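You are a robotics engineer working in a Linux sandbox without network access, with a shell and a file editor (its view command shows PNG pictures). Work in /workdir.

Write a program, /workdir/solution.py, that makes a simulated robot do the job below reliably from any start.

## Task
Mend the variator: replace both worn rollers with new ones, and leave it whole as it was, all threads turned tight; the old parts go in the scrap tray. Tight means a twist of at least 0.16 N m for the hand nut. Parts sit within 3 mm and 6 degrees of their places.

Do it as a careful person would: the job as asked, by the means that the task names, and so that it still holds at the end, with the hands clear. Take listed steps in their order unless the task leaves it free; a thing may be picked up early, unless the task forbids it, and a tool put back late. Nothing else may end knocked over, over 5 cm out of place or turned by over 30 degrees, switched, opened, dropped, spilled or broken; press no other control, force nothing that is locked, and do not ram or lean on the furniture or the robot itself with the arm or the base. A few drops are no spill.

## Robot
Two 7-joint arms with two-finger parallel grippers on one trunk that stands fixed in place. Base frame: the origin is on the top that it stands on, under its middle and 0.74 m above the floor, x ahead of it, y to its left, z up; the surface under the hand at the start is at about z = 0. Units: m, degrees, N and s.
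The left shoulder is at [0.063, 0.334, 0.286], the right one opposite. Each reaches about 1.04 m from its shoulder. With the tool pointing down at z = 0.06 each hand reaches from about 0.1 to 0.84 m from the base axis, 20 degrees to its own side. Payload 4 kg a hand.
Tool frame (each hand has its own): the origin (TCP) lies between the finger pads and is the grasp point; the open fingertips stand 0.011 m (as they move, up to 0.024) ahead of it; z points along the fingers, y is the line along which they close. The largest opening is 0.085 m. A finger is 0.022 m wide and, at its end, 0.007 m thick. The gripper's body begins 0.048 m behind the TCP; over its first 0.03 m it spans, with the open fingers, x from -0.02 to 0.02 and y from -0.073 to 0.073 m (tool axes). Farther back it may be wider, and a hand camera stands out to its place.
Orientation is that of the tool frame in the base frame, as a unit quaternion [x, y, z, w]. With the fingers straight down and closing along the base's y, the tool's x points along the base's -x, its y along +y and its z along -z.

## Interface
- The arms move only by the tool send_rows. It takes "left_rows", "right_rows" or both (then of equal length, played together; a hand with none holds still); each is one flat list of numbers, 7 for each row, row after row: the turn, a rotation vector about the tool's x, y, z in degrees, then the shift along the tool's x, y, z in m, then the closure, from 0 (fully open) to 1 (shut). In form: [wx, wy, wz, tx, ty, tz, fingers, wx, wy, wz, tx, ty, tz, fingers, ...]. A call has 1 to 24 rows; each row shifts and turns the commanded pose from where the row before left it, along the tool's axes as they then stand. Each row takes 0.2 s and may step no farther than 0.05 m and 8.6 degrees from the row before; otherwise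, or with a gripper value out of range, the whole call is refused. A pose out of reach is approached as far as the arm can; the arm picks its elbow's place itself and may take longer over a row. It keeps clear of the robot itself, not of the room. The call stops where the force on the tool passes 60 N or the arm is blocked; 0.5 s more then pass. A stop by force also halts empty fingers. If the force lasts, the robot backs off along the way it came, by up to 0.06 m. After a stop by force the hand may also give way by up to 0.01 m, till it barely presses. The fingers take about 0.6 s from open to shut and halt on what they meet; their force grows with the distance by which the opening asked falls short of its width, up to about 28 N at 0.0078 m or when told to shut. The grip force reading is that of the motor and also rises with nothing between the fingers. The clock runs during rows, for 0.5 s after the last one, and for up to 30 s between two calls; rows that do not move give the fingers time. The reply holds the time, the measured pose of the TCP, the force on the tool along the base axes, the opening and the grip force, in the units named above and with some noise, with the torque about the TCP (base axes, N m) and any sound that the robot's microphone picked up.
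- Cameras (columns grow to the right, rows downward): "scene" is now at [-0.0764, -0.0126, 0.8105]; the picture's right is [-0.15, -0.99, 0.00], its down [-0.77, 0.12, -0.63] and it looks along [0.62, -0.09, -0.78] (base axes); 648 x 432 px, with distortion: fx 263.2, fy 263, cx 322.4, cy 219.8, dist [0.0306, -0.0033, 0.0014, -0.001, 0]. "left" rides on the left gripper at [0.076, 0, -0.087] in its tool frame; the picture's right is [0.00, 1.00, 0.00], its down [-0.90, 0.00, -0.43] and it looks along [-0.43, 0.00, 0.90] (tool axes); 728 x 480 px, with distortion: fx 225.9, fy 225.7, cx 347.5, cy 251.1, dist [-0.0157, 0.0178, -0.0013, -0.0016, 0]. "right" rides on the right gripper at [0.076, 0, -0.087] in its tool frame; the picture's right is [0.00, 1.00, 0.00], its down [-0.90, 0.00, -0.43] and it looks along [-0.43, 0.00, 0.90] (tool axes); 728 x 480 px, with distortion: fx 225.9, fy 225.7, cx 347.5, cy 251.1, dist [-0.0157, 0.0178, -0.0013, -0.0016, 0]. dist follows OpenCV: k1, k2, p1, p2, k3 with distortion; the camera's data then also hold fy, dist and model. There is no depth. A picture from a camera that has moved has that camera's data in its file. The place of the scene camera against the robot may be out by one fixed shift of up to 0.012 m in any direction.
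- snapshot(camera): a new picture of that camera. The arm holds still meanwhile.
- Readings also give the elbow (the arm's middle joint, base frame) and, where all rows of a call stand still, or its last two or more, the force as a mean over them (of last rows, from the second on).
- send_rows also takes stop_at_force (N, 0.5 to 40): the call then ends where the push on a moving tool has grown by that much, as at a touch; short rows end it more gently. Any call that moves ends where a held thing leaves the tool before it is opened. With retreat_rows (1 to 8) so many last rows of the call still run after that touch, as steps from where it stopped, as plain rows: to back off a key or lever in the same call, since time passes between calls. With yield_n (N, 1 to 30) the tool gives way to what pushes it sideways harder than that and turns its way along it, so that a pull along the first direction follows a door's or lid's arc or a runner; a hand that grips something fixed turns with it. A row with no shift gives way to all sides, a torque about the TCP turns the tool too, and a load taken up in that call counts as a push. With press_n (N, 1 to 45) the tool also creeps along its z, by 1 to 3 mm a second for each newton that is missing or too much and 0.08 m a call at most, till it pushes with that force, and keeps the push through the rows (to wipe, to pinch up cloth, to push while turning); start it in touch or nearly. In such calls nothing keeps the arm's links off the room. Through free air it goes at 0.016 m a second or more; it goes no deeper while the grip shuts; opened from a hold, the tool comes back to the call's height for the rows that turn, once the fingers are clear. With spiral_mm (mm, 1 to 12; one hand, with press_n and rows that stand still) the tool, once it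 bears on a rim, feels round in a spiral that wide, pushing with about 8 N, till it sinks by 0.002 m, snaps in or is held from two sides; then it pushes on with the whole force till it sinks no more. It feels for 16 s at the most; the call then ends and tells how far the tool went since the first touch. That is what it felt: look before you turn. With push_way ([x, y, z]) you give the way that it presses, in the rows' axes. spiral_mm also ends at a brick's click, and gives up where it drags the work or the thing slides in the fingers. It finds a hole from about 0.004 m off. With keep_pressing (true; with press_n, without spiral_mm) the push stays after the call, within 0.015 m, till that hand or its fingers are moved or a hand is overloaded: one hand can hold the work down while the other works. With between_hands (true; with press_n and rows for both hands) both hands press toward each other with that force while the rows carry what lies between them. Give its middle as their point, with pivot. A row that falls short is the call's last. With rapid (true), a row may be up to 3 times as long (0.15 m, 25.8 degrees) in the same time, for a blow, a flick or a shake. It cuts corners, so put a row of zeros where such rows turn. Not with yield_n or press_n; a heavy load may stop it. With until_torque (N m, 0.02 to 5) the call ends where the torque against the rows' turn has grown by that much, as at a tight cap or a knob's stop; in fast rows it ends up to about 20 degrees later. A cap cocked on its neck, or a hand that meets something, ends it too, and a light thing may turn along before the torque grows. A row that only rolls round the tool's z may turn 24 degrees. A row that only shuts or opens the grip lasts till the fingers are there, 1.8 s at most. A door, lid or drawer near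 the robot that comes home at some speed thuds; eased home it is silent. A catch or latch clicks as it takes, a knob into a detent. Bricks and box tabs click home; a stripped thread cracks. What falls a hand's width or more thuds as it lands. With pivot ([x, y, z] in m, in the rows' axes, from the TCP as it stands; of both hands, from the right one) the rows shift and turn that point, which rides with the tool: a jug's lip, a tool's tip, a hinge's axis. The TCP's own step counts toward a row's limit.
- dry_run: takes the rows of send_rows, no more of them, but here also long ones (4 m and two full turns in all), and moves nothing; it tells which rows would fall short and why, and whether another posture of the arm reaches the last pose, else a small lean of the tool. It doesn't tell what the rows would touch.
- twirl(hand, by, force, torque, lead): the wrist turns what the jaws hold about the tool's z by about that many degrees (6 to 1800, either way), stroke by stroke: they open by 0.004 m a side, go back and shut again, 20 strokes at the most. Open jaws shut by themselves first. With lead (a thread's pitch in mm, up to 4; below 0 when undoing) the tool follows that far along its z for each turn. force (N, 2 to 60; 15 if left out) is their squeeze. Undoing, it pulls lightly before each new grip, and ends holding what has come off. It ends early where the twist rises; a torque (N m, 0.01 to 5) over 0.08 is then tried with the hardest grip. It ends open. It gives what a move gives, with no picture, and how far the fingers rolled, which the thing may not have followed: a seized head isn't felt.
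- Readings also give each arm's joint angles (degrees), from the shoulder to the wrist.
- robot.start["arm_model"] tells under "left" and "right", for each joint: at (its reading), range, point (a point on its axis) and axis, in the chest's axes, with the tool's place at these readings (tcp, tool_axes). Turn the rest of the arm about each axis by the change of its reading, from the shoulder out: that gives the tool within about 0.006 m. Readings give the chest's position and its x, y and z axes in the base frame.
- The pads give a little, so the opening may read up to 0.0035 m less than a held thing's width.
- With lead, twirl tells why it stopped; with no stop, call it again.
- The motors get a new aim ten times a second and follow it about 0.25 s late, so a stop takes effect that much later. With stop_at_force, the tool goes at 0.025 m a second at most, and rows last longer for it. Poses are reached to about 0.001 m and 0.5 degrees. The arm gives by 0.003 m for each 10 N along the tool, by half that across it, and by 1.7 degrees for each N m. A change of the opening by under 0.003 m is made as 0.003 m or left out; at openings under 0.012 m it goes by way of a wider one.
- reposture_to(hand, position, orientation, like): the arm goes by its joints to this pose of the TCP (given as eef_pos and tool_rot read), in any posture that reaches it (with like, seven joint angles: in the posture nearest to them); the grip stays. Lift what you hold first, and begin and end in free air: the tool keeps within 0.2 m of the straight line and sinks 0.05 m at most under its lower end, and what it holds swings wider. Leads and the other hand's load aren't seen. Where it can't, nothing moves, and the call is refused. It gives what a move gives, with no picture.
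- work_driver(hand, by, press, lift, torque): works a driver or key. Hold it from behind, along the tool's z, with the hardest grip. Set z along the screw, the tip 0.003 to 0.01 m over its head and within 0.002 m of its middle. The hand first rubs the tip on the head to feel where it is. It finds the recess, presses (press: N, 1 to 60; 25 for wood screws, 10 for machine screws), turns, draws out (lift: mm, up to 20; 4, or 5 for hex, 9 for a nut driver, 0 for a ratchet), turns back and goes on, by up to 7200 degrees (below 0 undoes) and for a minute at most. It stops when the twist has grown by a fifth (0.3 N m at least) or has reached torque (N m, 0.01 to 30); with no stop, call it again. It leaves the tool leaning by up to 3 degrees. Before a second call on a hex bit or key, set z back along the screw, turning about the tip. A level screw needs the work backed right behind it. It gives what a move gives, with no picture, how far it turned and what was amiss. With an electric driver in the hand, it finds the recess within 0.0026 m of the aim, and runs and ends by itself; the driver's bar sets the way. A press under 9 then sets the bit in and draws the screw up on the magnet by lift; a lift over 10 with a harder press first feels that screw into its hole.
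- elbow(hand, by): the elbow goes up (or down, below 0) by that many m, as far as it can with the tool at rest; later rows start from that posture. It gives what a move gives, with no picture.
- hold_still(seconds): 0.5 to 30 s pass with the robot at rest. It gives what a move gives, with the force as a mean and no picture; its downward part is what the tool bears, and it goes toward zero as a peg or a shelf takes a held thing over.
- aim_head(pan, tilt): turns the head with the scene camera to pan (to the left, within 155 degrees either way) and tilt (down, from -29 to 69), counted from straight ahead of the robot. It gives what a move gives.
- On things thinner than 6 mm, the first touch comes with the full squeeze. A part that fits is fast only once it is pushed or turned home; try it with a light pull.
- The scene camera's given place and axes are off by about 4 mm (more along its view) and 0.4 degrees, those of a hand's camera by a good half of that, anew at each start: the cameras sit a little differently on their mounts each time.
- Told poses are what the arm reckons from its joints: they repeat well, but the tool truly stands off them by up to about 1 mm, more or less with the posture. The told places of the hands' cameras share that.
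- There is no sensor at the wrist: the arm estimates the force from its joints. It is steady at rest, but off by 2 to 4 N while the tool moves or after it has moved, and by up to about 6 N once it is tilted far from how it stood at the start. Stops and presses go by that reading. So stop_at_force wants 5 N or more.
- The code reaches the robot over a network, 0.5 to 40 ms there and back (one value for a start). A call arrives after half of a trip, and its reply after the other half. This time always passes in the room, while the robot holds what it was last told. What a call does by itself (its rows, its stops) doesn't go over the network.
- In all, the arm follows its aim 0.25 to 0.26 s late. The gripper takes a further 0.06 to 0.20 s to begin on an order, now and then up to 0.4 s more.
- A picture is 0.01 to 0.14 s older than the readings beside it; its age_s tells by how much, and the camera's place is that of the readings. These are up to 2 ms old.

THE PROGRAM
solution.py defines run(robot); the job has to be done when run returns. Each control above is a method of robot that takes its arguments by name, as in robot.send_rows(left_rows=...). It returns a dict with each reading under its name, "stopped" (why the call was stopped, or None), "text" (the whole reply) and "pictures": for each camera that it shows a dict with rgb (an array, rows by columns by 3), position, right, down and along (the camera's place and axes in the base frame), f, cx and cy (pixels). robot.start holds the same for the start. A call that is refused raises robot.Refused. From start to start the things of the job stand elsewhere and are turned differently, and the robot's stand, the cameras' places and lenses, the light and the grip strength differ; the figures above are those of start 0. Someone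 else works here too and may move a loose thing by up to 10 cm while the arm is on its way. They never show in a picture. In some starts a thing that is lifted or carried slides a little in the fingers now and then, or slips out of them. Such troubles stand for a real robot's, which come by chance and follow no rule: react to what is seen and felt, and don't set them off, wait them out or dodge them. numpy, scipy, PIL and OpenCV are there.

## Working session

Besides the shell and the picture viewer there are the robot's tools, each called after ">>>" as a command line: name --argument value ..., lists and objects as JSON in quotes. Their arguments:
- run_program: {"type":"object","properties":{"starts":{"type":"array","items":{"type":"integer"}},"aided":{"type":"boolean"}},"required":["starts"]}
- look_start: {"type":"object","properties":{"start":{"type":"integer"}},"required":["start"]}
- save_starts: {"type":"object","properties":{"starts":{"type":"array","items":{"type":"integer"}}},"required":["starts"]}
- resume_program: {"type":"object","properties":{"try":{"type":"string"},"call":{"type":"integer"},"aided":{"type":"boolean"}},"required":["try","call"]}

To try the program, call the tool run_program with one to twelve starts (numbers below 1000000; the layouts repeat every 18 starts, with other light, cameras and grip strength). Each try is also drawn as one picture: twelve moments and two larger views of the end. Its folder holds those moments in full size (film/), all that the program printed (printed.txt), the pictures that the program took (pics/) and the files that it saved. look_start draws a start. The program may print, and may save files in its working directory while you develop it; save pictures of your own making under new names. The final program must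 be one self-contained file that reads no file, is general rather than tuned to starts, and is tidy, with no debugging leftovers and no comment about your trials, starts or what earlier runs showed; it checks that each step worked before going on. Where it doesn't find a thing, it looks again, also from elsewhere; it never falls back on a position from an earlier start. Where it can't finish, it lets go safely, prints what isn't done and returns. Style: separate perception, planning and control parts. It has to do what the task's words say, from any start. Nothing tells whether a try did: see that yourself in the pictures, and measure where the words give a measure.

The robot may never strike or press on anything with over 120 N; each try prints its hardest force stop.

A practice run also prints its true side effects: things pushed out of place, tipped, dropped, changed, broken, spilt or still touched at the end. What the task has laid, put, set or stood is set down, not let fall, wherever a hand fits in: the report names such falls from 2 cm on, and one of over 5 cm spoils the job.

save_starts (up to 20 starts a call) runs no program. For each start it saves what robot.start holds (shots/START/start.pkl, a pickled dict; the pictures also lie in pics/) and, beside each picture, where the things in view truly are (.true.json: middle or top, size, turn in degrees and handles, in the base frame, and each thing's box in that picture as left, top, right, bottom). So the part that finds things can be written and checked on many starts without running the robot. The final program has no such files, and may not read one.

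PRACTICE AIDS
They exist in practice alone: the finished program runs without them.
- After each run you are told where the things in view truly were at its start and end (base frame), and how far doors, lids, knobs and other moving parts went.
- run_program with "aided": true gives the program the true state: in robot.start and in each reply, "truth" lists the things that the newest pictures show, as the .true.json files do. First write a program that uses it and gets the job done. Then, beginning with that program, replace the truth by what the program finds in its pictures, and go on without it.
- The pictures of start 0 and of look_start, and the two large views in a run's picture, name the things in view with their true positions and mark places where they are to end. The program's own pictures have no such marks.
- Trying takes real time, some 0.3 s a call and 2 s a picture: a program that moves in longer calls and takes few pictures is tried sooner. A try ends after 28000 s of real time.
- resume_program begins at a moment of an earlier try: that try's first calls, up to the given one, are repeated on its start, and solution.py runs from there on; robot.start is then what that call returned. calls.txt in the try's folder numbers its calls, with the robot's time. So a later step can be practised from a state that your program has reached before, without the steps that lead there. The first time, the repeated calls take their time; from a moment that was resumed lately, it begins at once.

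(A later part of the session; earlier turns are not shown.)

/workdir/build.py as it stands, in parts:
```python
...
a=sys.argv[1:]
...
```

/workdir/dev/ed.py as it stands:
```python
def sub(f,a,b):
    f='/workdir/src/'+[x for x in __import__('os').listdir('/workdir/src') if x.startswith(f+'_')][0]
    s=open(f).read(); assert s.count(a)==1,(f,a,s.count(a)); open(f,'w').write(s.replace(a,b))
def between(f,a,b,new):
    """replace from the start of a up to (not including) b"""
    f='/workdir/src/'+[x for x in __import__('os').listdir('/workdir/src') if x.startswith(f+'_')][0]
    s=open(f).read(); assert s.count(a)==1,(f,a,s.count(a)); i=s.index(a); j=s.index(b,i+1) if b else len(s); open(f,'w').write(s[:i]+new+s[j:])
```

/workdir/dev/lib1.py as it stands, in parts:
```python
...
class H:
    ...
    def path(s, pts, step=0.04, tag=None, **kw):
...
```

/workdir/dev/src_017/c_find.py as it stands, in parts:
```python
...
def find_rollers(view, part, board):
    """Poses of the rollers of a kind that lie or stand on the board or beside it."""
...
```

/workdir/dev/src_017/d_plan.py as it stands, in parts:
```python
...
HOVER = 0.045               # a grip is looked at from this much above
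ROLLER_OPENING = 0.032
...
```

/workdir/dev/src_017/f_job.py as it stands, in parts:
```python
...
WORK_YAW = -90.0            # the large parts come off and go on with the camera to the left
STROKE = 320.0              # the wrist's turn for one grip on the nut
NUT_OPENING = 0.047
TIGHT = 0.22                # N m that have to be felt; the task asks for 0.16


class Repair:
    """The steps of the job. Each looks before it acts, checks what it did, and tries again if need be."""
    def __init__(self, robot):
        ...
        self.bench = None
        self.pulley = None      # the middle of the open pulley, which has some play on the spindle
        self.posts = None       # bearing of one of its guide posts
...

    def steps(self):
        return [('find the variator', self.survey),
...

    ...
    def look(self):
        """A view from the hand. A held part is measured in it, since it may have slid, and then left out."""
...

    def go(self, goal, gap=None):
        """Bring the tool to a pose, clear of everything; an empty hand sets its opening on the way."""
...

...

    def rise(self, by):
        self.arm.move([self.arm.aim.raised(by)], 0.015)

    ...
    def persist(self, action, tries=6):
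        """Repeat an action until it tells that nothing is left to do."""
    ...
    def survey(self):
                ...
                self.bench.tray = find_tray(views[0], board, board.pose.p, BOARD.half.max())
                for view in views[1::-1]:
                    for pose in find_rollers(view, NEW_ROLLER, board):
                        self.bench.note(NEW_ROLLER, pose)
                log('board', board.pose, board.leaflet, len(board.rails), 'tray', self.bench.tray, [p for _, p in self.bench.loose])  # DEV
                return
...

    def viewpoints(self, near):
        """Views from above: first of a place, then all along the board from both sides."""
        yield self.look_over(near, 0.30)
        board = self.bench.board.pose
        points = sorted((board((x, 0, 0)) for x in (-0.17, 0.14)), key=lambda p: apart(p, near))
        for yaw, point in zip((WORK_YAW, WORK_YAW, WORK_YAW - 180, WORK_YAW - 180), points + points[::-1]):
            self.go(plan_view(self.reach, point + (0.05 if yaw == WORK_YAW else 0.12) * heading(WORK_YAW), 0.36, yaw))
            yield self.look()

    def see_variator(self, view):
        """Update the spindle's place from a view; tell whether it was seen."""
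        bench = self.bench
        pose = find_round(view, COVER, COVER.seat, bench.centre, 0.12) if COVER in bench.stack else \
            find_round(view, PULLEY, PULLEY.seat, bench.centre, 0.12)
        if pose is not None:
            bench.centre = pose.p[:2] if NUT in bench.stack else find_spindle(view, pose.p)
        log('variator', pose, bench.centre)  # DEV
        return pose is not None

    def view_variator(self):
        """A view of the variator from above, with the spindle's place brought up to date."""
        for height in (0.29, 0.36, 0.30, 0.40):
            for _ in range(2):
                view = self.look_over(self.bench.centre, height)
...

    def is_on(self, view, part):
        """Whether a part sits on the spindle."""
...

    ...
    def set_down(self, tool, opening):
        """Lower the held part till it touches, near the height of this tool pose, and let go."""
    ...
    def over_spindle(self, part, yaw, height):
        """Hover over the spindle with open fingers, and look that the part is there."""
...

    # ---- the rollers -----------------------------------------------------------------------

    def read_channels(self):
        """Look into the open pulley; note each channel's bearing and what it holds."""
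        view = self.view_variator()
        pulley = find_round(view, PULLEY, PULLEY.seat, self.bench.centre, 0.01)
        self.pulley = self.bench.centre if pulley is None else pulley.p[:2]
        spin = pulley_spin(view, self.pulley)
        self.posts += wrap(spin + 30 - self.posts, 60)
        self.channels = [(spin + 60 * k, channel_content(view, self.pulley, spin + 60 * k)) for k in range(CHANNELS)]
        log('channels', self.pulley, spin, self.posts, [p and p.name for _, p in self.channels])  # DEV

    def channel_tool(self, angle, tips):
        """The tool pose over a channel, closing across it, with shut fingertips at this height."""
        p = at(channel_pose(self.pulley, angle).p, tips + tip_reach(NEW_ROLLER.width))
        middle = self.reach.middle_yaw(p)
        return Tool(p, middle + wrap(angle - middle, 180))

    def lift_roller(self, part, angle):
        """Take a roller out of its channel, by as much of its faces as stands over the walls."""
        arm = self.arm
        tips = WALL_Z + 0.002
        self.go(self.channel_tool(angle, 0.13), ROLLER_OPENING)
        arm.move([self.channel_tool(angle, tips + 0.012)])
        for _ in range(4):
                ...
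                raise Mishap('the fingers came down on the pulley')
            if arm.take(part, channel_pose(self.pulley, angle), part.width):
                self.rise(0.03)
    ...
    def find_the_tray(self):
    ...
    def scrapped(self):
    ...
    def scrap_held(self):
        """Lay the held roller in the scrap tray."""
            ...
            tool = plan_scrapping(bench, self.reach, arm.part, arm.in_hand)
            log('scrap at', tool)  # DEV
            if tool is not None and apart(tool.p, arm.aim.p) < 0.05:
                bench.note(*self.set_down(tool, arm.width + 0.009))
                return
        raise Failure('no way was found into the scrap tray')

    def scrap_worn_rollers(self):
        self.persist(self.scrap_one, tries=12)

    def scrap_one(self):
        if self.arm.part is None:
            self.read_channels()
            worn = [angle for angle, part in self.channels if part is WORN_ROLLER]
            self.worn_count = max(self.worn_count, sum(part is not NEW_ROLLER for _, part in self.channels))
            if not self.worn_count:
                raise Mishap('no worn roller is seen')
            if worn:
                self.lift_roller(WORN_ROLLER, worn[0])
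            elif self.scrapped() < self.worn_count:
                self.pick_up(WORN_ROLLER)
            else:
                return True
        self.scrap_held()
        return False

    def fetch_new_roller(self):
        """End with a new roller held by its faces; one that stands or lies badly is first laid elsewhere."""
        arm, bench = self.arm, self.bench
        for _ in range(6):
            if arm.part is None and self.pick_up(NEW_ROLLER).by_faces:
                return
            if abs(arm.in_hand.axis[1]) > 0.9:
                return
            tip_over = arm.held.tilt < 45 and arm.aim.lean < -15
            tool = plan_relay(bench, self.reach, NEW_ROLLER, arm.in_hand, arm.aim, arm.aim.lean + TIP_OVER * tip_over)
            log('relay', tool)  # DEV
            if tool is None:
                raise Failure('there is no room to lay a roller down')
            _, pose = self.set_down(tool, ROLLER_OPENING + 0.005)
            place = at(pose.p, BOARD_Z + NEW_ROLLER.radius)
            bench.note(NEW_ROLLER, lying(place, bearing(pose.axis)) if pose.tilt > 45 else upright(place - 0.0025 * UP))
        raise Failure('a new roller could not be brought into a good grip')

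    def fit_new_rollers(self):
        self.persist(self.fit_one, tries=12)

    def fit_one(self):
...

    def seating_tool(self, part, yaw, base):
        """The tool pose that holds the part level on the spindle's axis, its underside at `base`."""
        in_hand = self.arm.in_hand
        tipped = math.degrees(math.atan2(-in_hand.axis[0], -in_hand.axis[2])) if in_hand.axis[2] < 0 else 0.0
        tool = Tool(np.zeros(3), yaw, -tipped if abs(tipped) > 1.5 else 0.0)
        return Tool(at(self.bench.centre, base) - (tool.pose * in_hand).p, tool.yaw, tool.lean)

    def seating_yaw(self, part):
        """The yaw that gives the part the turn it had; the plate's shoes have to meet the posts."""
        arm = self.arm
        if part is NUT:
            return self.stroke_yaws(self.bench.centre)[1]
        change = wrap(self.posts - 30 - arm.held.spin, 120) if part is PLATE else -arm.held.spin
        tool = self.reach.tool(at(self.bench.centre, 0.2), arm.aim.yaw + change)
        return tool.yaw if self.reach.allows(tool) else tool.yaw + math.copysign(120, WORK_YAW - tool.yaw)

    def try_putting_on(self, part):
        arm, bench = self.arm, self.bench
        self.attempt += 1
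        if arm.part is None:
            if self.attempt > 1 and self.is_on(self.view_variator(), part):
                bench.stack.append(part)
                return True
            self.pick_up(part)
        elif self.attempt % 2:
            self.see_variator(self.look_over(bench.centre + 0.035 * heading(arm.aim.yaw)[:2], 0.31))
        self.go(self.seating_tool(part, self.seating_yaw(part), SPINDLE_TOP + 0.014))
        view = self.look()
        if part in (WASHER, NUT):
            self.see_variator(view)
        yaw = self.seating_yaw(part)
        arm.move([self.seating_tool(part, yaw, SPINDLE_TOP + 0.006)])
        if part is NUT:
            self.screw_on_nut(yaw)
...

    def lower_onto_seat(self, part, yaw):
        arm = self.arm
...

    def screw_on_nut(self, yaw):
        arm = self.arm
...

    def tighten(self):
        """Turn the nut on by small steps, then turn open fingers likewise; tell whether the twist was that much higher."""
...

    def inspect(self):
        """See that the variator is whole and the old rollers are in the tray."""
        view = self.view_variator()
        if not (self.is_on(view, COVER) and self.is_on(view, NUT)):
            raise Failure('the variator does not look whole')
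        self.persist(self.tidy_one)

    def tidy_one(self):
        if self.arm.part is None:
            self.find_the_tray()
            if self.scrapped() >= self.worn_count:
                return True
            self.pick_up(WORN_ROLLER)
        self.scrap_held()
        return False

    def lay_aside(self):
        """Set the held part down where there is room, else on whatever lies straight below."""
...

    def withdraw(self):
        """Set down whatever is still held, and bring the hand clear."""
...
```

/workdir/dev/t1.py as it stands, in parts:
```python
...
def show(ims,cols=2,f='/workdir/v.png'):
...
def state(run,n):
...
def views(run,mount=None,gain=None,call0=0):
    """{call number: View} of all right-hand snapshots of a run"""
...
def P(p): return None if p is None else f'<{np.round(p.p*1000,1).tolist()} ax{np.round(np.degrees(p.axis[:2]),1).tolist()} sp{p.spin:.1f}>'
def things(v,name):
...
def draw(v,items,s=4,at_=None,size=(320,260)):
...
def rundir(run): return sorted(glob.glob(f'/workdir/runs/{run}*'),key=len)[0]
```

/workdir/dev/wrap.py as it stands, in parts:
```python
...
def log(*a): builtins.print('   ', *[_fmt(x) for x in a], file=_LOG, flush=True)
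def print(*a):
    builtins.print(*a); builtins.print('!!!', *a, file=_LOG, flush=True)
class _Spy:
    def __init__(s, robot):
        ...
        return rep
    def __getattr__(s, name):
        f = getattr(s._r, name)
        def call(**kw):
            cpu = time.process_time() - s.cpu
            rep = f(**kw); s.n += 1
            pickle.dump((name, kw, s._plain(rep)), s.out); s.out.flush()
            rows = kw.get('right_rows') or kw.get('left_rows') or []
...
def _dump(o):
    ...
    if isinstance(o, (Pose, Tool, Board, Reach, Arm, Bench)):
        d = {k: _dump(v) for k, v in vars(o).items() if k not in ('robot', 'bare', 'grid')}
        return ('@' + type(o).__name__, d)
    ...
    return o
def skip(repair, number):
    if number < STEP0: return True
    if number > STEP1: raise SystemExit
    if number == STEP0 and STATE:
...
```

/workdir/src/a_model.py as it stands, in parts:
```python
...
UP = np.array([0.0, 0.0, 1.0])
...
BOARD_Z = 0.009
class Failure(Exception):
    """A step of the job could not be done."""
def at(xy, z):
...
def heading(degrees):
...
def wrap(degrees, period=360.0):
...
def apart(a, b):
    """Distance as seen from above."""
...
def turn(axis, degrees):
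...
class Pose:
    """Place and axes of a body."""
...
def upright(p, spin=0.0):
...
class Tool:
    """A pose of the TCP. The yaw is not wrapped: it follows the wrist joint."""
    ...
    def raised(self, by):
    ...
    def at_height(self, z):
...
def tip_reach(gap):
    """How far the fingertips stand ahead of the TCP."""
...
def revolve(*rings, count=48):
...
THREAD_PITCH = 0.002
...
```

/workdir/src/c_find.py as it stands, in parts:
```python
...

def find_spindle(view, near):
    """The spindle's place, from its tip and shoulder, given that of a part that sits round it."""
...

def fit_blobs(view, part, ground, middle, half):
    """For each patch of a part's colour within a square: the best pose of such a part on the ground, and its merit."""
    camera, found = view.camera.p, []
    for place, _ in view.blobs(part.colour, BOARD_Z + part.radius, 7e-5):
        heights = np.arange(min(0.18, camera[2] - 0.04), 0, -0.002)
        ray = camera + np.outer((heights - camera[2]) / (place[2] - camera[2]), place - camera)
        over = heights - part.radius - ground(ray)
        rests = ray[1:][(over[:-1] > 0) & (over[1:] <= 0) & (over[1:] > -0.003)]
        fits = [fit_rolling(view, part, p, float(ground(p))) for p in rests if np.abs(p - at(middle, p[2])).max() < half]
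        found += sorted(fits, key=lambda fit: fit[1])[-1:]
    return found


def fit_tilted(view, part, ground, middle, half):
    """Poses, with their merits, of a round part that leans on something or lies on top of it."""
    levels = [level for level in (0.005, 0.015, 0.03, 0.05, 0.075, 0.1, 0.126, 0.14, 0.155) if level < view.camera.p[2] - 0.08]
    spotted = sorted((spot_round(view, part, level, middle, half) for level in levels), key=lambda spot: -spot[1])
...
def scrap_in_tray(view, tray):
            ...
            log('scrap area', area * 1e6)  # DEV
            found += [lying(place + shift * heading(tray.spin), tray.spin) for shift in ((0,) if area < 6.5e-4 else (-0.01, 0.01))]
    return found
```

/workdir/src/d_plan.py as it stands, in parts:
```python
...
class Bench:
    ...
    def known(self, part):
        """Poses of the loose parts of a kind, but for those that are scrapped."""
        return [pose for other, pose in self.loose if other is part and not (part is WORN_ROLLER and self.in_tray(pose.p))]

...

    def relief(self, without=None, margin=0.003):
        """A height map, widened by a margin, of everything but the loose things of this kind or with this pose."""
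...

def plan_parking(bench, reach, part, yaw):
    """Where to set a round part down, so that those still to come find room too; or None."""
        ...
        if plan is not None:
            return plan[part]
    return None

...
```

```bash
cd /workdir; cat > /tmp/e.py <<'E'
exec(open('dev/ed.py').read())
sub('f', """TIGHT = 0.22                # N m that have to be felt; the task asks for 0.16
""", """TIGHT = 0.22                # N m that have to be felt; the task asks for 0.16
OVER_SPINDLE = 0.205        # height from which the hand looks at what sits on the spindle
WORN_COUNT = 2
""")
between('f', "        self.pulley = None ", "    def steps(", "\n")
between('f', "    def go(self, goal, gap=None):", "    def rise(", '''    def body(self, gap=0.0):
        """Points on the hand, open by at least this gap, and on what it holds."""
        arm = self.arm
        hand = hand_points(round(max(gap, arm.gap), 3))
        return hand if arm.part is None else np.vstack([hand, arm.in_hand(body_points(arm.part))])

    def go(self, goal, gap=0.0):
        """Bring the tool to a pose, clear of everything; an empty hand sets its opening on the way."""
        arm = self.arm
        route = plan_route(self.reach, self.bench.relief(), self.body(gap), arm.aim, goal)
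        if gap and arm.part is None:
            arm.closure = closure(gap)
        arm.move(route, 0.04 if arm.part is None else 0.03)

    def look_over(self, point, height, yaw=None):
        tool = plan_view(self.reach, point, height, self.arm.aim.yaw if yaw is None else yaw)
        self.go(tool.raised(max(0.0, 0.012 - self.bench.relief().clearance(tool.pose(self.body())))))
        return self.look()

''')
sub('f', """                for view in views[1::-1]:
                    for pose in find_rollers(view, NEW_ROLLER, board):
                        self.bench.note(NEW_ROLLER, pose)
""", """                for view in views[1::-1]:
                    self.note_sightings(view, NEW_ROLLER, board.pose.p, 0.5)
""")
between('f', "    def viewpoints(self, near):", "    def view_variator(", '''    def viewpoints(self, near):
        """Views from above: of a place, then of the whole board from both sides, then of one piece after another."""
        yield self.look_over(near, 0.30)
        board = self.bench.board.pose
        halves = sorted((board((x, 0, 0)) for x in (-0.17, 0.14)), key=lambda p: apart(p, near))
        for yaw, point in zip((WORK_YAW, WORK_YAW, WORK_YAW - 180, WORK_YAW - 180), halves + halves[::-1]):
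            yield self.look_over(point - 0.08 * heading(yaw), 0.36, yaw)
        for x, y in ((-0.2, 0.08), (-0.16, -0.13), (0.0, -0.19), (0.16, -0.13), (0.2, 0.08), (0.0, 0.08)):
            yield self.look_over(board((x, y, 0)), 0.25)

    def see_variator(self, view):
        """Update the spindle's place from a view; tell whether it was seen."""
        bench = self.bench
        for part in (COVER, PULLEY) if COVER in bench.stack else (PULLEY, COVER):
            pose = find_seated(view, part, bench.centre, 0.12)
            if pose is not None:
                bench.centre = pose.p[:2] if NUT in bench.stack else find_spindle(view, pose.p)
                bench.pulley = pose.p[:2]
                log('variator', pose, bench.centre)  # DEV
                return True
        return False

''')
between('f', "    def is_on(self, view, part):", "    # ---- the rollers ---", '''    def over_spindle(self, yaw, gap):
        """Hover over the spindle, wherever it now is. Gives the view from there."""
        for _ in range(3):
            self.go(Tool(at(self.bench.centre, OVER_SPINDLE), yaw), gap)
            view = self.look()
            if not self.see_variator(view):
                self.view_variator()
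            elif apart(self.arm.pose.p, self.bench.centre) < 0.004:
                return view
        raise Mishap('the variator was not where it had been')

    def view_seated(self, part, yaw):
        """A view that shows a part in its place on the spindle, from a second side if need be; or None."""
        for side in (yaw, yaw + math.copysign(100, self.reach.middle_yaw(self.arm.pose.p) - yaw)):
            view = self.over_spindle(side, min(part.width + 0.014, NUT_OPENING))
            if sits_at(view, part, self.bench.seated(part)):
                return view
        return None

    def sightings(self, view, part, near, half):
        """Poses of the loose parts of a kind within a square; scrapped rollers do not count."""
        bench = self.bench
        if part in ROLLERS:
            for roller, pose in bench.rollers_in_place():
                view.hide(pose(roller.outline), 3)
        poses = find_loose(view, part, bench.relief(part, 0.0).under, near, half)
        return [pose for pose in poses if bench.may_lie(part, pose.p)]

    def note_sightings(self, view, part, near, half):
        poses = self.sightings(view, part, near, half)
        for pose in poses:
            self.bench.note(part, pose)
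        return poses

    def search(self, part):
        """Look for loose parts of a kind, from one place after another."""
        for view in self.viewpoints(self.arm.lost_at):
            poses = self.note_sightings(view, part, view.camera.p, 0.3)
            log('search', part.name, poses)  # DEV
            if poses:
                return poses
        raise Failure(f'no {part.name} was found')

    # ---- picking up and setting down -------------------------------------------------------

    def choose(self, part):
        """The loose part to take next, and a grip on it or None. One that lies in the variator comes first."""
        arm, bench = self.arm, self.bench
        poses = bench.known(part) or self.search(part)
        yaw = arm.aim.yaw if part in ROLLERS else WORK_YAW
        plans = [(pose, plan_grip(bench, self.reach, part, pose, yaw)) for pose in poses]
        return min(plans, key=lambda p: (not bench.on_variator(p[0].p), p[1].cost // RELAY if p[1] else 9, apart(p[0].p, arm.pose.p)))

    def pick_up(self, part):
        """Pick a loose part up, after looking again from just above it."""
        arm, bench = self.arm, self.bench
        for looks in range(10):
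            pose, grip = self.choose(part)
            if grip is None:
                view = self.look_over(pose.p, pose.p[2] + 0.16 + 0.02 * looks, arm.aim.yaw + 70 * looks)
            else:
                self.go(grip.tool.raised(HOVER), grip.opening)
                view = self.look()
            seen = min(self.sightings(view, part, pose.p, 0.13), key=lambda s: apart(s.p, pose.p), default=None)
            log('pick', part.name, pose, '->', seen, grip)  # DEV
            bench.forget(part, pose.p)
            if seen is None:
                continue
            if part not in ROLLERS:
                seen = Pose(seen.p, seen.R @ turn('z', pose.spin))
            bench.note(part, seen)
            grip = plan_grip(bench, self.reach, part, seen, arm.aim.yaw)
            if grip is not None and (self.is_above(grip) or (looks > 2 and apart(seen.p, pose.p) < 0.003)):
                self.grasp(part, seen, grip)
                return
        raise Failure(f'no way was found to pick the {part.name} up')

    def is_above(self, grip):
        aim, goal = self.arm.aim, grip.tool.raised(HOVER)
        return np.linalg.norm(aim.p - goal.p) < 0.012 and abs(aim.yaw - goal.yaw) < 16 and abs(aim.lean - goal.lean) < 10

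    def grasp(self, part, pose, grip):
        arm = self.arm
        if not self.is_above(grip):
            self.go(grip.tool.raised(HOVER))
        arm.closure = closure(grip.opening)
        arm.move([grip.tool.raised(0.022)])
        if arm.feel(grip.tool) and arm.pose.p[2] > grip.tool.p[2] + 0.003:
            raise Mishap(f'the fingers came down on something at the {part.name}')
        if not arm.take(part, pose, grip.width):
            raise Mishap(f'the fingers missed the {part.name}')
        self.bench.forget(part, pose.p)

    def fetch(self, part):
        """End with a loose part held the way it goes in; one that lies badly is first laid down anew."""
        arm = self.arm
        for _ in range(6):
            if arm.part is None:
                self.pick_up(part)
            if held_well(part, arm.in_hand):
                return
            self.lay_down(plan_relay(self.bench, self.reach, part, arm.in_hand, arm.aim))
        raise Failure(f'the {part.name} could not be brought into a good grip')

    def lay_down(self, tool, level=BOARD_Z):
        """Lower the held part till it touches, near the height of this tool pose, and let go."""
        arm, part = self.arm, self.arm.part
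        log('lay', part.name, tool)  # DEV
        if tool is None:
            raise Failure(f'there is no room for the {part.name}')
        self.go(tool.raised(0.02))
        if arm.feel(tool.raised(-0.002)) and arm.pose.p[2] > tool.p[2] + 0.004:
            arm.feel(tool.raised(-0.002))
        self.bench.note(part, come_to_rest(part, arm.held, level))
        arm.release(arm.width + (0.014 if level == BOARD_Z else 0.009))
        self.rise(0.03)

    # ---- taking the variator apart -----------------------------------------------------------

    def take_off(self, part):
        def attempt():
            self.take_in_hand(part)
            self.lay_down(plan_parking(self.bench, self.reach, part, self.arm.in_hand, WORK_YAW))
            return True

        self.persist(attempt)

    def take_in_hand(self, part):
        """End with a round part held, from the spindle or from wherever it lies; it may have fallen back."""
        bench = self.bench
        if self.arm.part is None and not bench.known(part) and (part in bench.stack or part is not NUT):
            view = self.view_seated(part, self.stroke_yaws()[0] if part is NUT else WORK_YAW)
            if view is not None:
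                self.note_sightings(view, NEW_ROLLER, bench.centre, 0.2)
                if part is PLATE and bench.posts is None:
                    bench.posts = plate_spin(view, bench.seated(PLATE))
                self.lift_off(part)
                return
            if part is NUT and bench.nut_base < SPINDLE_TOP - 0.003:
                raise Mishap('the hand nut is not seen on the spindle')
            bench.stack = [other for other in bench.stack if other is not part]
        self.fetch(part)

    def lift_off(self, part):
        arm, bench = self.arm, self.bench
        if part is NUT:
            self.unscrew_nut()
        else:
            self.grip_on_spindle(part)
        bench.stack = [other for other in bench.stack if other is not part]
        arm.move([arm.aim.at_height(SPINDLE_TOP + 0.012 + part.grip)], 0.01)

    def grip_on_spindle(self, part):
        """Take a part that sits on the spindle, also if it is caught a little too high."""
        arm, bench = self.arm, self.bench
        tool = Tool(bench.seated(part).p + part.grip * UP, WORK_YAW)
        arm.move([tool.at_height(arm.aim.p[2]), tool.at_height(SPINDLE_TOP + 0.03), tool.raised(0.018)], 0.02)
        if arm.feel(tool) and arm.pose.p[2] > tool.p[2] + 0.003:
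            tool = tool.at_height(arm.pose.p[2] + 0.003)
            arm.move([tool])
        if not arm.take(part, upright(tool.p - part.grip * UP, bench.posts - 30 if part is PLATE else 0.0), part.width):
            raise Mishap(f'the fingers missed the {part.name}')

    def stroke_yaws(self, centre=None):
        """The two ends of a stroke of the wrist."""
        middle = self.reach.middle_yaw(at(self.bench.centre if centre is None else centre, 0))
        return middle - STROKE / 2, middle + STROKE / 2

    def regrip_nut(self, yaw):
        """Bring open fingers round the nut on its thread, with this yaw."""
        arm = self.arm
        arm.part = None
        tool = Tool(self.bench.seated(NUT).p + NUT.grip * UP, yaw)
        if arm.pose.p[2] > tool.p[2] + 0.016:
            arm.set_fingers(NUT_OPENING)
            self.go(tool.raised(0.022))
            if arm.feel(tool):
                raise Mishap('the fingers came down on the hand nut')
        elif not arm.roll(yaw - arm.aim.yaw, NUT_OPENING):
            raise Mishap('the wrist was stopped at the nut')
        elif np.linalg.norm(arm.pose.p - tool.p) > 0.0008 or abs(arm.aim.lean) > 1:
            arm.move([tool])

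    def turn_nut(self, degrees, **options):
        """Shut the fingers and turn the nut, to the left if above 0; tell whether it went all the way."""
        arm, bench = self.arm, self.bench
        before = arm.aim.yaw
        free = arm.roll(degrees, 0, THREAD_PITCH, **options)
        bench.nut_base = float(np.clip(bench.nut_base + THREAD_PITCH * (arm.aim.yaw - before) / 360, NUT.seat, SPINDLE_TOP + 0.001))
        log('stroke', free, arm.aim.yaw, arm.measured().yaw - arm.aim.yaw, arm.twist, bench.nut_base)  # DEV
        if abs(arm.gap - NUT.width) > 0.003:
            raise Mishap('the fingers lost the hand nut')
        return free

    def nut_comes_free(self):
        """Pull lightly at the nut."""
        start = self.arm.aim
        if not self.arm.feel(start.raised(0.004), step=0.001):
            return True
        self.arm.follow([start])
        return False

    def unscrew_nut(self):
        arm = self.arm
        for _ in range(12):
            self.regrip_nut(self.stroke_yaws()[0])
            self.turn_nut(STROKE)
            if self.bench.nut_base > SPINDLE_TOP - 0.002 and self.nut_comes_free():
                arm.hold(NUT, upright(arm.pose.p - NUT.grip * UP), NUT.width)
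                return
        raise Failure('the hand nut does not come off')

''')
between('f', "    def read_channels(self):", "    def lift_roller(", '''    def read_channels(self):
        """Look into the open pulley; note each channel's bearing and what it holds, and any roller astray."""
        bench = self.bench
        view = self.view_variator()
        spin = pulley_spin(view, bench.pulley)
        bench.posts += wrap(spin + 30 - bench.posts, 60)
        bench.channels = [(spin + 60 * k, channel_content(view, bench.pulley, spin + 60 * k)) for k in range(CHANNELS)]
        bench.loose = [(part, pose) for part, pose in bench.loose if not bench.on_variator(pose.p)]
        for part in ROLLERS:
            self.note_sightings(view, part, bench.centre, COVER.radius)
        log('channels', bench.pulley, spin, bench.posts, [p and p.name[0] for _, p in bench.channels], [p for _, p in bench.loose if bench.on_variator(p.p)])  # DEV

    def channels_with(self, kind):
        return [angle for angle, part in self.bench.channels if part is kind]

    def channel_tool(self, angle, tips):
        """The tool pose over a channel, closing across it, with shut fingertips at this height."""
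        p = at(channel_pose(self.bench.pulley, angle).p, tips + tip_reach(NEW_ROLLER.width))
        middle = self.reach.middle_yaw(p)
        return Tool(p, middle + wrap(angle - middle, 180))

''')
sub('f', "if arm.take(part, channel_pose(self.pulley, angle), part.width):", "if arm.take(part, channel_pose(self.bench.pulley, angle), part.width):")
sub('f', """            log('scrap at', tool)  # DEV
""", "")
sub('f', "                bench.note(*self.set_down(tool, arm.width + 0.009))\n", "                self.lay_down(tool, bench.tray.p[2] + TRAY_FLOOR)\n")
between('f', "    def scrap_worn_rollers(self):", "    def seating_tool(", '''    def scrap_worn_rollers(self):
        """Empty the channels of worn rollers. One that is lost on its way is sought again at the end."""
        try:
            self.persist(self.scrap_one, tries=12)
        except Failure:
            if self.arm.part is not None or len(self.channels_with(None)) < WORN_COUNT:
                raise

    def scrap_one(self):
        """Bring a worn roller into the tray, from its channel or from where it fell; tell whether none was left."""
        if self.arm.part is None:
            if PLATE not in self.bench.stack:
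                self.read_channels()
            worn = self.channels_with(WORN_ROLLER)
            if worn:
                self.lift_roller(WORN_ROLLER, worn[0])
            else:
                if self.scrapped() < WORN_COUNT:
                    self.find_the_tray()
                if self.scrapped() >= WORN_COUNT:
                    return True
                self.pick_up(WORN_ROLLER)
        self.scrap_held()
        return False

    def fit_new_rollers(self):
        self.persist(self.fit_one, tries=14)

    def fit_one(self):
        """Lay a new roller in an empty channel; tell whether none was left to fill."""
        arm = self.arm
        if arm.part is None:
            self.read_channels()
            if len(self.channels_with(NEW_ROLLER)) == CHANNELS:
                return True
        self.fetch(NEW_ROLLER)
        self.read_channels()
        if not self.channels_with(None):
            raise Failure('no empty channel is seen')
        angle = self.channels_with(None)[0]
        tool = self.channel_tool(angle, WALL_Z + 0.0015)
        offset = (tool.pose * arm.in_hand).p - channel_pose(self.bench.pulley, angle).p - 0.0015 * heading(angle)
        tool = Tool(tool.p - at(offset, min(offset[2], 0)), tool.yaw)
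        self.go(tool.raised(0.035))
        arm.move([tool.raised(0.016)])
        if arm.feel(tool) and arm.pose.p[2] > tool.p[2] + 0.004:
            raise Mishap('the new roller did not go into its channel')
        arm.release(ROLLER_OPENING)
        self.rise(0.03)
        return False

    # ---- building the variator up ----------------------------------------------------------

    def put_on(self, part):
        self.persist(lambda: self.try_putting_on(part), tries=10)

    def try_putting_on(self, part):
        arm, bench = self.arm, self.bench
        if part not in bench.stack:
            yaw = self.bring_over_spindle(part)
            if part is NUT:
                self.start_thread(yaw)
            else:
                self.lower_onto_seat(part, yaw)
            bench.stack.append(part)
        if part is NUT:
            self.screw_nut_down()
        arm.move([arm.aim.at_height(OVER_SPINDLE)], 0.02)
        if self.view_seated(part, arm.aim.yaw) is None:
            if part is not NUT:
                bench.stack.remove(part)
            raise Mishap(f'the {part.name} is not seen in its place')
        return True

''')
between('f', "    def seating_tool(", "    def lower_onto_seat(", '''    def seating_tool(self, part, yaw, base):
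        """The tool pose that holds the part level on the spindle's axis, its underside at `base`."""
        lean = tipped(self.arm.in_hand)
        tool = Tool(np.zeros(3), yaw, lean if abs(lean) > 1.5 else 0.0)
        return Tool(at(self.bench.centre, base) - (tool.pose * self.arm.in_hand).p, tool.yaw, tool.lean)

    def seating_yaw(self, part):
        """The yaw that gives the part the turn it had; the plate's shoes have to meet the posts."""
        arm = self.arm
        if part is NUT:
            return self.stroke_yaws()[1]
        change = wrap(self.bench.posts - 30 - arm.held.spin, 120) if part is PLATE else -arm.held.spin
        yaw = self.reach.tool(at(self.bench.centre, 0), arm.aim.yaw + change).yaw
        yaws = (yaw, yaw + 120, yaw - 120)
        return next((y for y in yaws if self.reach.allows(self.seating_tool(part, y, part.seat))), yaw)

    def bring_over_spindle(self, part):
        """Hold a part just over the spindle's tip, with both measured. Gives the tool's yaw."""
        arm, bench = self.arm, self.bench
        if arm.part is not None:
            self.see_variator(self.look_over(bench.centre + 0.035 * heading(arm.aim.yaw)[:2], 0.31))
        self.take_in_hand(part)
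        self.go(self.seating_tool(part, self.seating_yaw(part), SPINDLE_TOP + 0.014))
        view = self.look()
        if not held_well(part, arm.in_hand):
            raise Mishap(f'the {part.name} has turned in the fingers')
        if part in (WASHER, NUT):
            self.see_variator(view)
        yaw = self.seating_yaw(part)
        arm.move([self.seating_tool(part, yaw, SPINDLE_TOP + 0.006)])
        return yaw

''')
between('f', "    def screw_on_nut(self, yaw):", "    def tighten(self):", '''    def start_thread(self, yaw):
        """Set the nut on the spindle's tip, give it most of a turn, and feel that it holds."""
        arm = self.arm
        on_tip = self.seating_tool(NUT, yaw, SPINDLE_TOP - 0.001)
        touched = arm.feel(on_tip.raised(-0.006), step=0.002)
        log('nut touch', touched, arm.pose.p - on_tip.p)  # DEV
        if not touched:
            raise Mishap('the hand nut did not meet the spindle')
        base = SPINDLE_TOP - 0.001 + arm.pose.p[2] - on_tip.p[2]
        arm.follow([self.seating_tool(NUT, yaw - a, base - THREAD_PITCH * a / 360) for a in np.linspace(0, STROKE, 24)[1:]])
        if self.nut_comes_free():
            raise Mishap('the thread did not take')
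        self.bench.nut_base = SPINDLE_TOP - 0.001 - THREAD_PITCH * STROKE / 360

    def screw_nut_down(self):
        bench = self.bench
        first, last = self.stroke_yaws()
        for _ in range(14):
            self.regrip_nut(last)
            if self.turn_nut(-STROKE, until_torque=0.25) and bench.nut_base > NUT.seat:
                continue
            if self.arm.aim.yaw < first + 70:
                self.regrip_nut(first + 140)
            if self.tighten():
                if bench.nut_base > NUT.seat + 0.004:
                    self.lift_off(NUT)
                    raise Mishap('the hand nut jammed on its way down')
                bench.nut_base = NUT.seat
                return
        raise Failure('the hand nut does not get tight')

''')
between('f', "    def inspect(self):", "    def withdraw(self):", '''    def inspect(self):
        """See that the variator is whole and the old rollers are in the tray."""
        if self.view_seated(COVER, self.arm.aim.yaw) is None:
            raise Failure('the variator does not look whole')
        self.find_the_tray()
        self.persist(self.scrap_one)

    def lay_aside(self):
        """Set the held part down where there is room, else on whatever lies straight below."""
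        arm, bench = self.arm, self.bench
        if arm.part in ROLLERS or not held_well(arm.part, arm.in_hand):
            tool = plan_relay(bench, self.reach, arm.part, arm.in_hand, arm.aim)
        else:
            tool = plan_parking(bench, self.reach, arm.part, arm.in_hand, WORK_YAW)
        self.lay_down(tool or arm.aim.raised(-bench.relief().clearance(arm.pose(self.body()))))

''')
sub('d', "def plan_parking(bench, reach, part, yaw):", "def plan_parking(bench, reach, part, in_hand, yaw):")
sub('d', "            return plan[part]\n", "            return resting_tool(reach, part, in_hand, at(plan[part].p, BOARD_Z), plan[part].yaw, tipped(in_hand))\n")
sub('d', """    def relief(self, without=None""", '''    def may_lie(self, part, point):
        """Whether a loose part is worth seeking at a place."""
        if part in ROLLERS and (PLATE in self.stack and self.on_variator(point) or part is WORN_ROLLER and self.in_tray(point)):
            return False
        return self.board.beyond(point) < 0.15 and self.board.toward_leaflet(point) < 0.03

    def relief(self, without=None''')
sub('d', "if other is part and not (part is WORN_ROLLER and self.in_tray(pose.p))]", "if other is part and self.may_lie(part, pose.p)]")
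sub('c', "def find_spindle(", '''def sits_at(view, part, seated):
    """Whether a view shows a part in this pose on the spindle."""
    if part is PLATE:
        return view.share('black', seated(revolve((0.033, 0.012), (0.045, 0.008)))) > 0.5 and plate_spin(view, seated) is not None
    pose, quality = fit_pose([view], part, seated, [0.0015, 0.0015, 0.0015, 1, 1, 0.01], (5, 3, 2))
    colour = view.share(part.colour, pose(revolve((0.8 * part.radius, part.rim))))
    log('is_on', part.name, pose, quality, colour)  # DEV
    return quality > 0.5 and colour > 0.4 and apart(pose.p, seated.p) < 0.003 and abs(pose.p[2] - seated.p[2]) < 0.0035


def find_spindle(''')
E
python /tmp/e.py; grep -n "find_round\|find_rollers\|fit_roller\|self\.pulley\|self\.posts\|self\.channels\|\.where(\|set_down\|ROLLER_DEPTH\|TIP_OVER\|by_faces\|worn_count\|is_on\|\.attempt" src/*.py dev/wrap.py | cut -c1-170
```

```text
src/b_view.py:53:        return uv if far_out else np.where(((r2 < 4.5) & (c[..., 2] > 1e-3))[..., None], uv, -999.0)
src/c_find.py:23:    log('is_on', part.name, pose, quality, colour)  # DEV
src/d_plan.py:20:        self.pulley = centre                                # the pulley's middle; it has some play
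src/d_plan.py:21:        self.posts = None                                   # bearing of one of its guide posts
src/d_plan.py:22:        self.channels = []                                  # (bearing, kind of roller or None)
src/d_plan.py:28:        lip_and_leaflet = np.where(out > -0.022, np.clip(3 * out, 0.022, 0.28), 0.0)
src/d_plan.py:29:        self.bare = np.maximum(np.where(board.beyond(cells) < 0, BOARD_Z, 0.0), lip_and_leaflet).astype(np.float32)
src/d_plan.py:36:        return [(part, channel_pose(self.pulley, angle)) for angle, part in self.channels if part is not None]
src/d_plan.py:81:        relief.add_disc(self.pulley, COVER.radius, WALL_Z)
src/d_plan.py:82:        relief.add_disc(self.pulley, COVER.radius, PULLEY.seat + PULLEY.rim, wall=0.005)
src/d_plan.py:83:        relief.add_disc(self.pulley, 0.013, PULLEY.seat + PULLEY.height)
src/d_plan.py:84:        for angle in () if self.posts is None else self.posts + np.arange(0, 360, 120):
src/d_plan.py:85:            relief.add_box(upright(at(self.pulley, 0) + POST_CIRCLE * heading(angle), angle), [0.007, 0.002], POST_Z)
src/f_job.py:476:            if self.arm.part is not None or len(self.channels_with(None)) < WORN_COUNT:
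src/f_job.py:484:            worn = self.channels_with(WORN_ROLLER)
src/f_job.py:504:            if len(self.channels_with(NEW_ROLLER)) == CHANNELS:
src/f_job.py:508:        if not self.channels_with(None):
src/f_job.py:510:        angle = self.channels_with(None)[0]
dev/wrap.py:10:    if isinstance(x, Grip): return f'G({_fmt(x.tool)} faces={x.by_faces})'
```

```bash
cd /workdir; cat build.py; cat > /tmp/e.py <<'E'
exec(open('dev/ed.py').read())
sub('f', """            seen = min(self.sightings(view, part, pose.p, 0.13), key=lambda s: apart(s.p, pose.p), default=None)
            log('pick', part.name, pose, '->', seen, grip)  # DEV
            bench.forget(part, pose.p)
            if seen is None:
                continue
            if part not in ROLLERS:
                seen = Pose(seen.p, seen.R @ turn('z', pose.spin))
            bench.note(part, seen)
""", """            bench.forget(part, pose.p)
            seen = min(self.note_sightings(view, part, pose.p, 0.13), key=lambda s: apart(s.p, pose.p), default=None)
            log('pick', part.name, pose, '->', seen, grip)  # DEV
            if seen is None:
                continue
            if part in (COVER, PLATE):
                seen.R = seen.R @ turn('z', pose.spin - seen.spin)
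""")
between('f', "    def sightings(self,", "    def search(", '''    def note_sightings(self, view, part, near, half):
        """Note the loose parts of a kind within a square, and give their poses; scrapped rollers do not count."""
        bench = self.bench
        if part in ROLLERS:
            for roller, pose in bench.rollers_in_place():
                view.hide(pose(roller.outline), 3)
        poses = find_loose(view, part, bench.relief(part, 0.0).under, near, half)
        poses = [pose for pose in poses if bench.may_lie(part, pose.p)]
        for pose in poses:
            bench.note(part, pose)
        return poses

''')
s=open('dev/wrap.py').read()
s=s.replace("faces={x.by_faces}","cost={x.cost:.0f}")
s=s.replace("""            rep = f(**kw); s.n += 1
""","""            hit = _chaos(s, name, kw)
            rep = f(**kw); s.n += 1
            if hit: rep = {**rep, 'stopped': hit}
""")
s=s.replace("class _Spy:","""_REPAIR = []
def _chaos(s, name, kw):
    '''practice only: let a carried part go on purpose, to see how the program recovers'''
    if not CHAOS or name != 'send_rows' or not _REPAIR or 'right_rows' not in kw or len(kw) > 1: return None
    arm = _REPAIR[0].arm
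    rows = np.reshape(kw['right_rows'], (-1, 7)).copy()
    if arm.part is None or len(rows) < 4 or rows[-1, 6] < 0.99 or np.linalg.norm(rows[:, 3:6], axis=1).sum() < 0.08: return None
    if not hasattr(s, 'rng'):
        s.rng = np.random.default_rng(int(s.start['pictures']['scene']['rgb'].sum()) if 'scene' in s.start.get('pictures', {}) else 1); s.hits = {}
    low = arm.pose.p[2] < 0.08
    if s.hits.get(arm.part.name, 0) >= 3 or s.rng.random() > (CHAOS[0] if low else CHAOS[1]): return None
    s.hits[arm.part.name] = s.hits.get(arm.part.name, 0) + 1
    k = int(s.rng.integers(3, 7)) if low and s.rng.random() > CHAOS[2] else int(s.rng.integers(1, len(rows)))
    k = min(k, len(rows) - 1)
    rows = np.vstack([rows[:k + 1], np.tile([0, 0, 0, 0, 0, 0, 1.0], (4, 1))])[:24]
    rows[k:k + 2, 6] = closure(arm.gap + 0.008)
    kw['right_rows'] = rows.ravel().tolist()
    return f'INJECTED drop of {arm.part.name} at row {k}'
class _Spy:""")
s=s.replace("""def skip(repair, number):
""","""def skip(repair, number):
    _REPAIR[:] = [repair]
""")
s=s.replace("""    def __getattr__(s, name):
""","""    def __getattr__(s, name):
        if name == 'rng': raise AttributeError
""")
open('dev/wrap.py','w').write(s)
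E
python /tmp/e.py
```

```text
"""build.py final | dev [--until N] [--from RUN STEP]"""
import sys,glob,pickle,base64,zlib
src=''.join(open(f).read() for f in sorted(glob.glob('/workdir/src/[a-z]_*.py')))
a=sys.argv[1:]
if a[0]=='final':
    out=''.join(l for l in src.splitlines(True) if not l.rstrip().endswith('# DEV'))
else:
    s0,s1,state,call=0,99,'',0
    if '--until' in a: s1=int(a[a.index('--until')+1])
    if '--from' in a:
        run,s0=a[a.index('--from')+1],int(a[a.index('--from')+2])
        d=sorted(glob.glob(f'/workdir/runs/{run}*'),key=len)[0]
        state=open(f'{d}/state{s0}.txt').read(); call=pickle.loads(zlib.decompress(base64.b64decode(state)))['call']
        print('resume',d.split('/')[-1],'call',call)
    out=src+f'\nSTEP0,STEP1,CALL0,STATE={s0},{s1},{call},{state!r}\n'+open('/workdir/dev/wrap.py').read()
open('/workdir/solution.py','w').write(out); compile(out,'s','exec'); print(len(out.splitlines()),'lines')
```

```bash
cd /workdir; python - <<'E'
s=open('build.py').read()
s=s.replace("""    out=src+f'\\nSTEP0""","""    chaos=eval(a[a.index('--chaos')+1]) if '--chaos' in a else None
    out=src+f'\\nCHAOS={chaos}\\nSTEP0""")
open('build.py','w').write(s)
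E
cat > /tmp/a.py <<'E'
exec(open('/workdir/dev/t1.py').read())
import os,re,time
from multiprocessing import Pool
cv2.setNumThreads(1)
names={p.name:p for p in (NUT,WASHER,COVER,PLATE,NEW_ROLLER,WORN_ROLLER)}
def one(run):
    global log
    out=[]; areas=[]
    def log(*a):
        if a[0]=='scrap area': areas.append(round(a[1]))
    V=views(run); last=None; step=0
    for l in open(rundir(run)+'/log.txt'):
        m=re.match(r'=== step (\d+)',l)
        if m: step=int(m.group(1)); b=state(run,step).bench
        m=re.match(r'(\d+) snap',l)
        if m: last=int(m.group(1))
        m=re.match(r'    channels \[(.*?), (.*?)\] (\S+) (\S+) \[(.*)\]',l)
        if m:
            v=V[last]; c=np.array([float(m.group(1)),float(m.group(2))])/1000; spin=float(m.group(3))
            ch=[(spin+60*k,channel_content(v,c,spin+60*k)) for k in range(6)]
            got=' '.join(p.name if p else 'None' for _,p in ch)
            if got!=m.group(5): out.append(f'{run} {last} channels {got} != {m.group(5)}')
            b.channels,b.pulley,b.posts=ch,c,float(m.group(4))
            if v.gap>0.025:
                for roller,pose in b.rollers_in_place(): v.hide(pose(roller.outline),3)
                for part in ROLLERS:
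                    s=[p for p in find_loose(v,part,b.relief(part,0).under,c,0.072) if b.on_variator(p.p)]
                    if s: out.append(f'{run} {last} stray {part.name} {[P(p) for p in s]}')
        m=re.match(r'    pick (.*?) <\[(.*?)\].*? -> <\[(.*?)\]',l)
        if m:
            part=names[m.group(1)]; near=np.array(eval(m.group(2)))/1000; want=np.array(eval(m.group(3)))/1000
            s=find_loose(V[last],part,b.relief(part,0).under,near,0.13)
            d=min([np.linalg.norm(p.p-want) for p in s],default=9)
            if d>0.001: out.append(f'{run} {last} pick {part.name} off {d*1000:.1f} {[P(p) for p in s]}')
        m=re.match(r'    tray <\[(.*?)\] .*? sp(.*?)>',l)
        if m: scrap_in_tray(V[last],upright(np.array(eval(m.group(1)))/1000,float(m.group(2))))
    b=state(run,1).bench; ks=sorted(V); t=time.time()
    for k in ks[:2]:
        for part in (NUT,WASHER,COVER,PLATE,WORN_ROLLER):
            s=[p for p in find_loose(V[k],part,b.relief(part,0).under,V[k].camera.p,0.3) if b.may_lie(part,p.p) and apart(p.p,b.centre)>0.01]
            if s: out.append(f'{run} {k} FALSE {part.name} {[P(p) for p in s]}')
    new=[p for k in ks[1::-1] for p in find_loose(V[k],NEW_ROLLER,b.relief(NEW_ROLLER,0).under,b.board.pose.p,0.5) if b.may_lie(NEW_ROLLER,p.p)]
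    old=[p for q,p in b.loose]
    if any(min([apart(p.p,o.p) for p in new],default=9)>0.004 for o in old) or any(min(apart(p.p,o.p) for o in old)>0.004 for p in new): out.append(f'{run} survey {[P(p) for p in new]} vs {[P(p) for p in old]}')
    return out+[f'{run} areas {areas} t {time.time()-t:.1f}']
runs=sorted(os.path.basename(d) for d in glob.glob('/workdir/runs/01[67]*'))
with Pool(4) as p:
    for o in p.map(one,runs): print('\n'.join(o))
E
nproc; time python /tmp/a.py
```

```text
2
016_start3 areas [727, 374, 335, 334] t 15.2
016_start4 areas [762, 383, 366, 345] t 15.6
016_start5 areas [1211, 346, 372] t 15.0
016_start6 areas [740, 398, 380, 376] t 15.1
016_start7 100 pick new roller off 40.3 ['<[731.2, -227.7, 20.3] ax[14.8, 55.3] sp-5.8>']
016_start7 areas [773, 374, 753, 341, 346] t 15.0
016_start8 areas [778, 363, 769, 343, 342] t 14.8
017_start10 areas [810, 364] t 15.0
017_start11 99 pick new roller off 10.5 ['<[723.1, -318.8, 11.4] ax[42.3, -38.6] sp-41.5>']
017_start11 101 pick new roller off 9.9 ['<[723.6, -318.6, 11.4] ax[43.3, -37.5] sp-40.9>', '<[633.2, -353.9, 9.0] ax[0.1, -0.1] sp1.1>']
017_start11 survey ['<[729.8, -315.1, 11.4] ax[-36.8, 44.0] sp-53.7>', '<[732.1, -318.3, 11.3] ax[-38.3, 42.6] sp-43.5>'] vs ['<[726.9, -313.5, 20.4] ax[-42.0, 39.0] sp-44.3>']
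017_start11 areas [741, 391, 750, 356, 354] t 15.2
017_start12 areas [783, 365, 370, 385] t 16.4
017_start14 5 FALSE worn roller ['<[413.6, 33.8, 79.2] ax[47.4, 32.0] sp-140.5>']
017_start14 areas [678, 381, 746, 401, 389] t 12.8
017_start15 areas [761, 366, 353, 345] t 15.8
017_start16 120 pick new roller off 9000.0 []
017_start16 areas [738, 368, 790, 361, 365] t 12.6
017_start17 areas [798, 388, 370, 376] t 16.3
017_start19 areas [778, 399, 845, 388, 377] t 12.5
017_start20 areas [797, 401, 398, 399] t 16.2
017_start21 140 pick dust cover off 4.0 ['<[370.6, -131.2, 12.9] ax[-0.3, 2.7] sp0.0>']
017_start21 survey ['<[695.4, -313.4, 20.4] ax[36.5, 44.2] sp-148.6>', '<[638.4, -149.7, 20.4] ax[43.4, -37.4] sp138.3>', '<[636.9, -149.6, 20.4] ax[-42.4, 38.5] sp-46.5>', '<[699.9, -317.4, 11.4] ax[-40.1, -41.0] sp74.0>'] vs ['<[636.8, -149.5, 20.4] ax[45.0, -35.4] sp-37.9>', '<[695.6, -313.6, 20.4] ax[-41.5, -39.5] sp47.9>']
017_start21 areas [639, 360, 684, 363, 361] t 12.1
017_start22 5 FALSE washer ['<[494.4, 39.5, 155.8] ax[8.9, 2.3] sp-0.2>']
017_start22 areas [752, 399] t 7.7
017_start9 5 FALSE worn roller ['<[443.5, 31.1, 71.8] ax[-43.4, -37.4] sp-121.9>']
017_start9 areas [802, 364, 812, 357, 357] t 6.9
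real	1m35.003s
user	2m30.674s
sys	0m4.917s
```

```bash
cd /workdir; cat > /tmp/e.py <<'E'
exec(open('dev/ed.py').read())
between('d', "    def may_lie(self, part, point):", "    def relief(self, without=None", '''    def ground(self, part):
        """A height map of what a loose part can lie on; out of sight where it is not to be sought."""
        ground = self.relief(part, 0.0)
        ground.heights[self.far] = 1.0
        if part in ROLLERS and PLATE in self.stack:
            ground.add_disc(self.centre, COVER.radius, 1.0)
        if part is WORN_ROLLER and self.tray is not None:
            ground.add_box(self.tray, TRAY.half, 1.0)
        return ground

''')
sub('d', "if other is part and self.may_lie(part, pose.p)]", "if other is part and not (part is WORN_ROLLER and self.in_tray(pose.p))]")
sub('d', """        lip_and_leaflet = np""", """        self.far = (out > 0.005) | (board.beyond(cells) > 0.15)
        lip_and_leaflet = np""")
sub('f', """        poses = find_loose(view, part, bench.relief(part, 0.0).under, near, half)
        poses = [pose for pose in poses if bench.may_lie(part, pose.p)]
""", """        poses = find_loose(view, part, bench.ground(part).under, near, half)
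""")
between('c', "def fit_blobs(", "def fit_tilted(", '''def fit_blobs(view, part, ground, middle, half):
    """For each patch of a part's colour within a square: the best pose of such a part on the ground, and its merit."""
    camera, around, found = view.camera.p, revolve((0.008, 0), count=8), []
    for place, _ in view.blobs(part.colour, BOARD_Z + part.radius, 7e-5):
        sight = (place - camera) / (place[2] - camera[2])
        levels = np.unique(ground(place + np.outer(np.arange(-0.01, 0.16, 0.002), sight)[:, None] + around))
        fits = []
        for level in levels[levels < min(0.15, camera[2] - 0.06)]:
            rest = camera + (level + part.radius - camera[2]) * sight
            if (ground(rest + around) == level).any() and np.abs(rest[:2] - middle[:2]).max() < half:
                fits.append(fit_rolling(view, part, rest, float(level)))
        found += sorted(fits, key=lambda fit: fit[1])[-1:]
    return found


''')
sub('c', "if area < 6.5e-4 else", "if area < 5.8e-4 else")
s=open('dev/wrap.py').read(); s=s.replace("('robot', 'bare', 'grid')","('robot', 'bare', 'grid', 'far')"); open('dev/wrap.py','w').write(s)
E
python /tmp/e.py; cat > /tmp/b.py <<'E'
exec(open('/workdir/dev/t1.py').read())
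def log(*a): print(a[0],a[1],[(P(p),round(q,2)) for p,q in a[2]])
ims=[]
for run,c,step,part,near in (('016_start7',100,6,NEW_ROLLER,None),('017_start16',120,6,NEW_ROLLER,None),('017_start11',99,6,NEW_ROLLER,None),('017_start21',140,8,COVER,None)):
    V=views(run); v=V[c]; b=state(run,step).bench
    print(run,[ (t['centre'],t['yaw']) for n in ('variator roller','dust cover') for t in things(v,n) if t['centre'][2]<0.05])
    if part in ROLLERS: f=fit_blobs(v,part,b.ground(part).under,v.tool.p,0.13); print([(P(p),round(q,2)) for p,q in f]); f=[p for p,q in f]
    else: f=find_loose(v,part,b.ground(part).under,v.tool.p,0.13)
    ims.append(draw(v,[(part,p,(255,0,0)) for p in f],1))
show(ims)
E
python /tmp/b.py
```

```text
016_start7 [([0.711, -0.262, 0.021], 168.0), ([0.73, -0.227, 0.02], 165.0), ([0.374, -0.122, 0.029], 0.0)]
[('<[731.2, -227.7, 20.3] ax[14.9, 55.3] sp-54.3>', np.float32(0.73)), ('<[711.4, -262.8, 20.4] ax[12.1, 56.0] sp74.2>', np.float32(0.6)), ('<[590.1, -255.0, 113.7] ax[34.9, -45.4] sp-52.4>', np.float32(0.0))]
017_start16 [([0.729, -0.239, 0.021], -94.0), ([0.37, -0.123, 0.029], 0.0)]
[('<[565.2, -189.8, 106.9] ax[51.4, 25.3] sp176.1>', np.float32(0.04)), ('<[729.9, -241.4, 20.4] ax[-54.0, -19.2] sp12.8>', np.float32(0.4)), ('<[567.0, -235.9, 106.6] ax[53.2, -20.9] sp-19.1>', np.float32(0.14))]
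017_start11 [([0.633, -0.354, 0.009], 0.0), ([0.726, -0.316, 0.02], 42.0), ([0.371, -0.124, 0.029], 0.0)]
[('<[723.1, -318.8, 11.4] ax[42.4, -38.6] sp-41.2>', np.float32(0.86))]
017_start21 [([0.37, -0.129, 0.032], 0.0)]
loose dust cover [('<[370.6, -129.8, 9.1] ax[-0.0, 0.0] sp0.0>', 0.54), ('<[370.6, -131.2, 12.8] ax[-0.3, 2.8] sp0.0>', 0.85), ('<[370.6, -131.2, 12.8] ax[-0.3, 2.8] sp0.0>', 0.84), ('<[370.6, -131.2, 12.8] ax[-0.3, 2.8] sp0.0>', 0.86), ('<[370.6, -131.2, 12.9] ax[-0.3, 2.7] sp0.0>', 0.85)]
```

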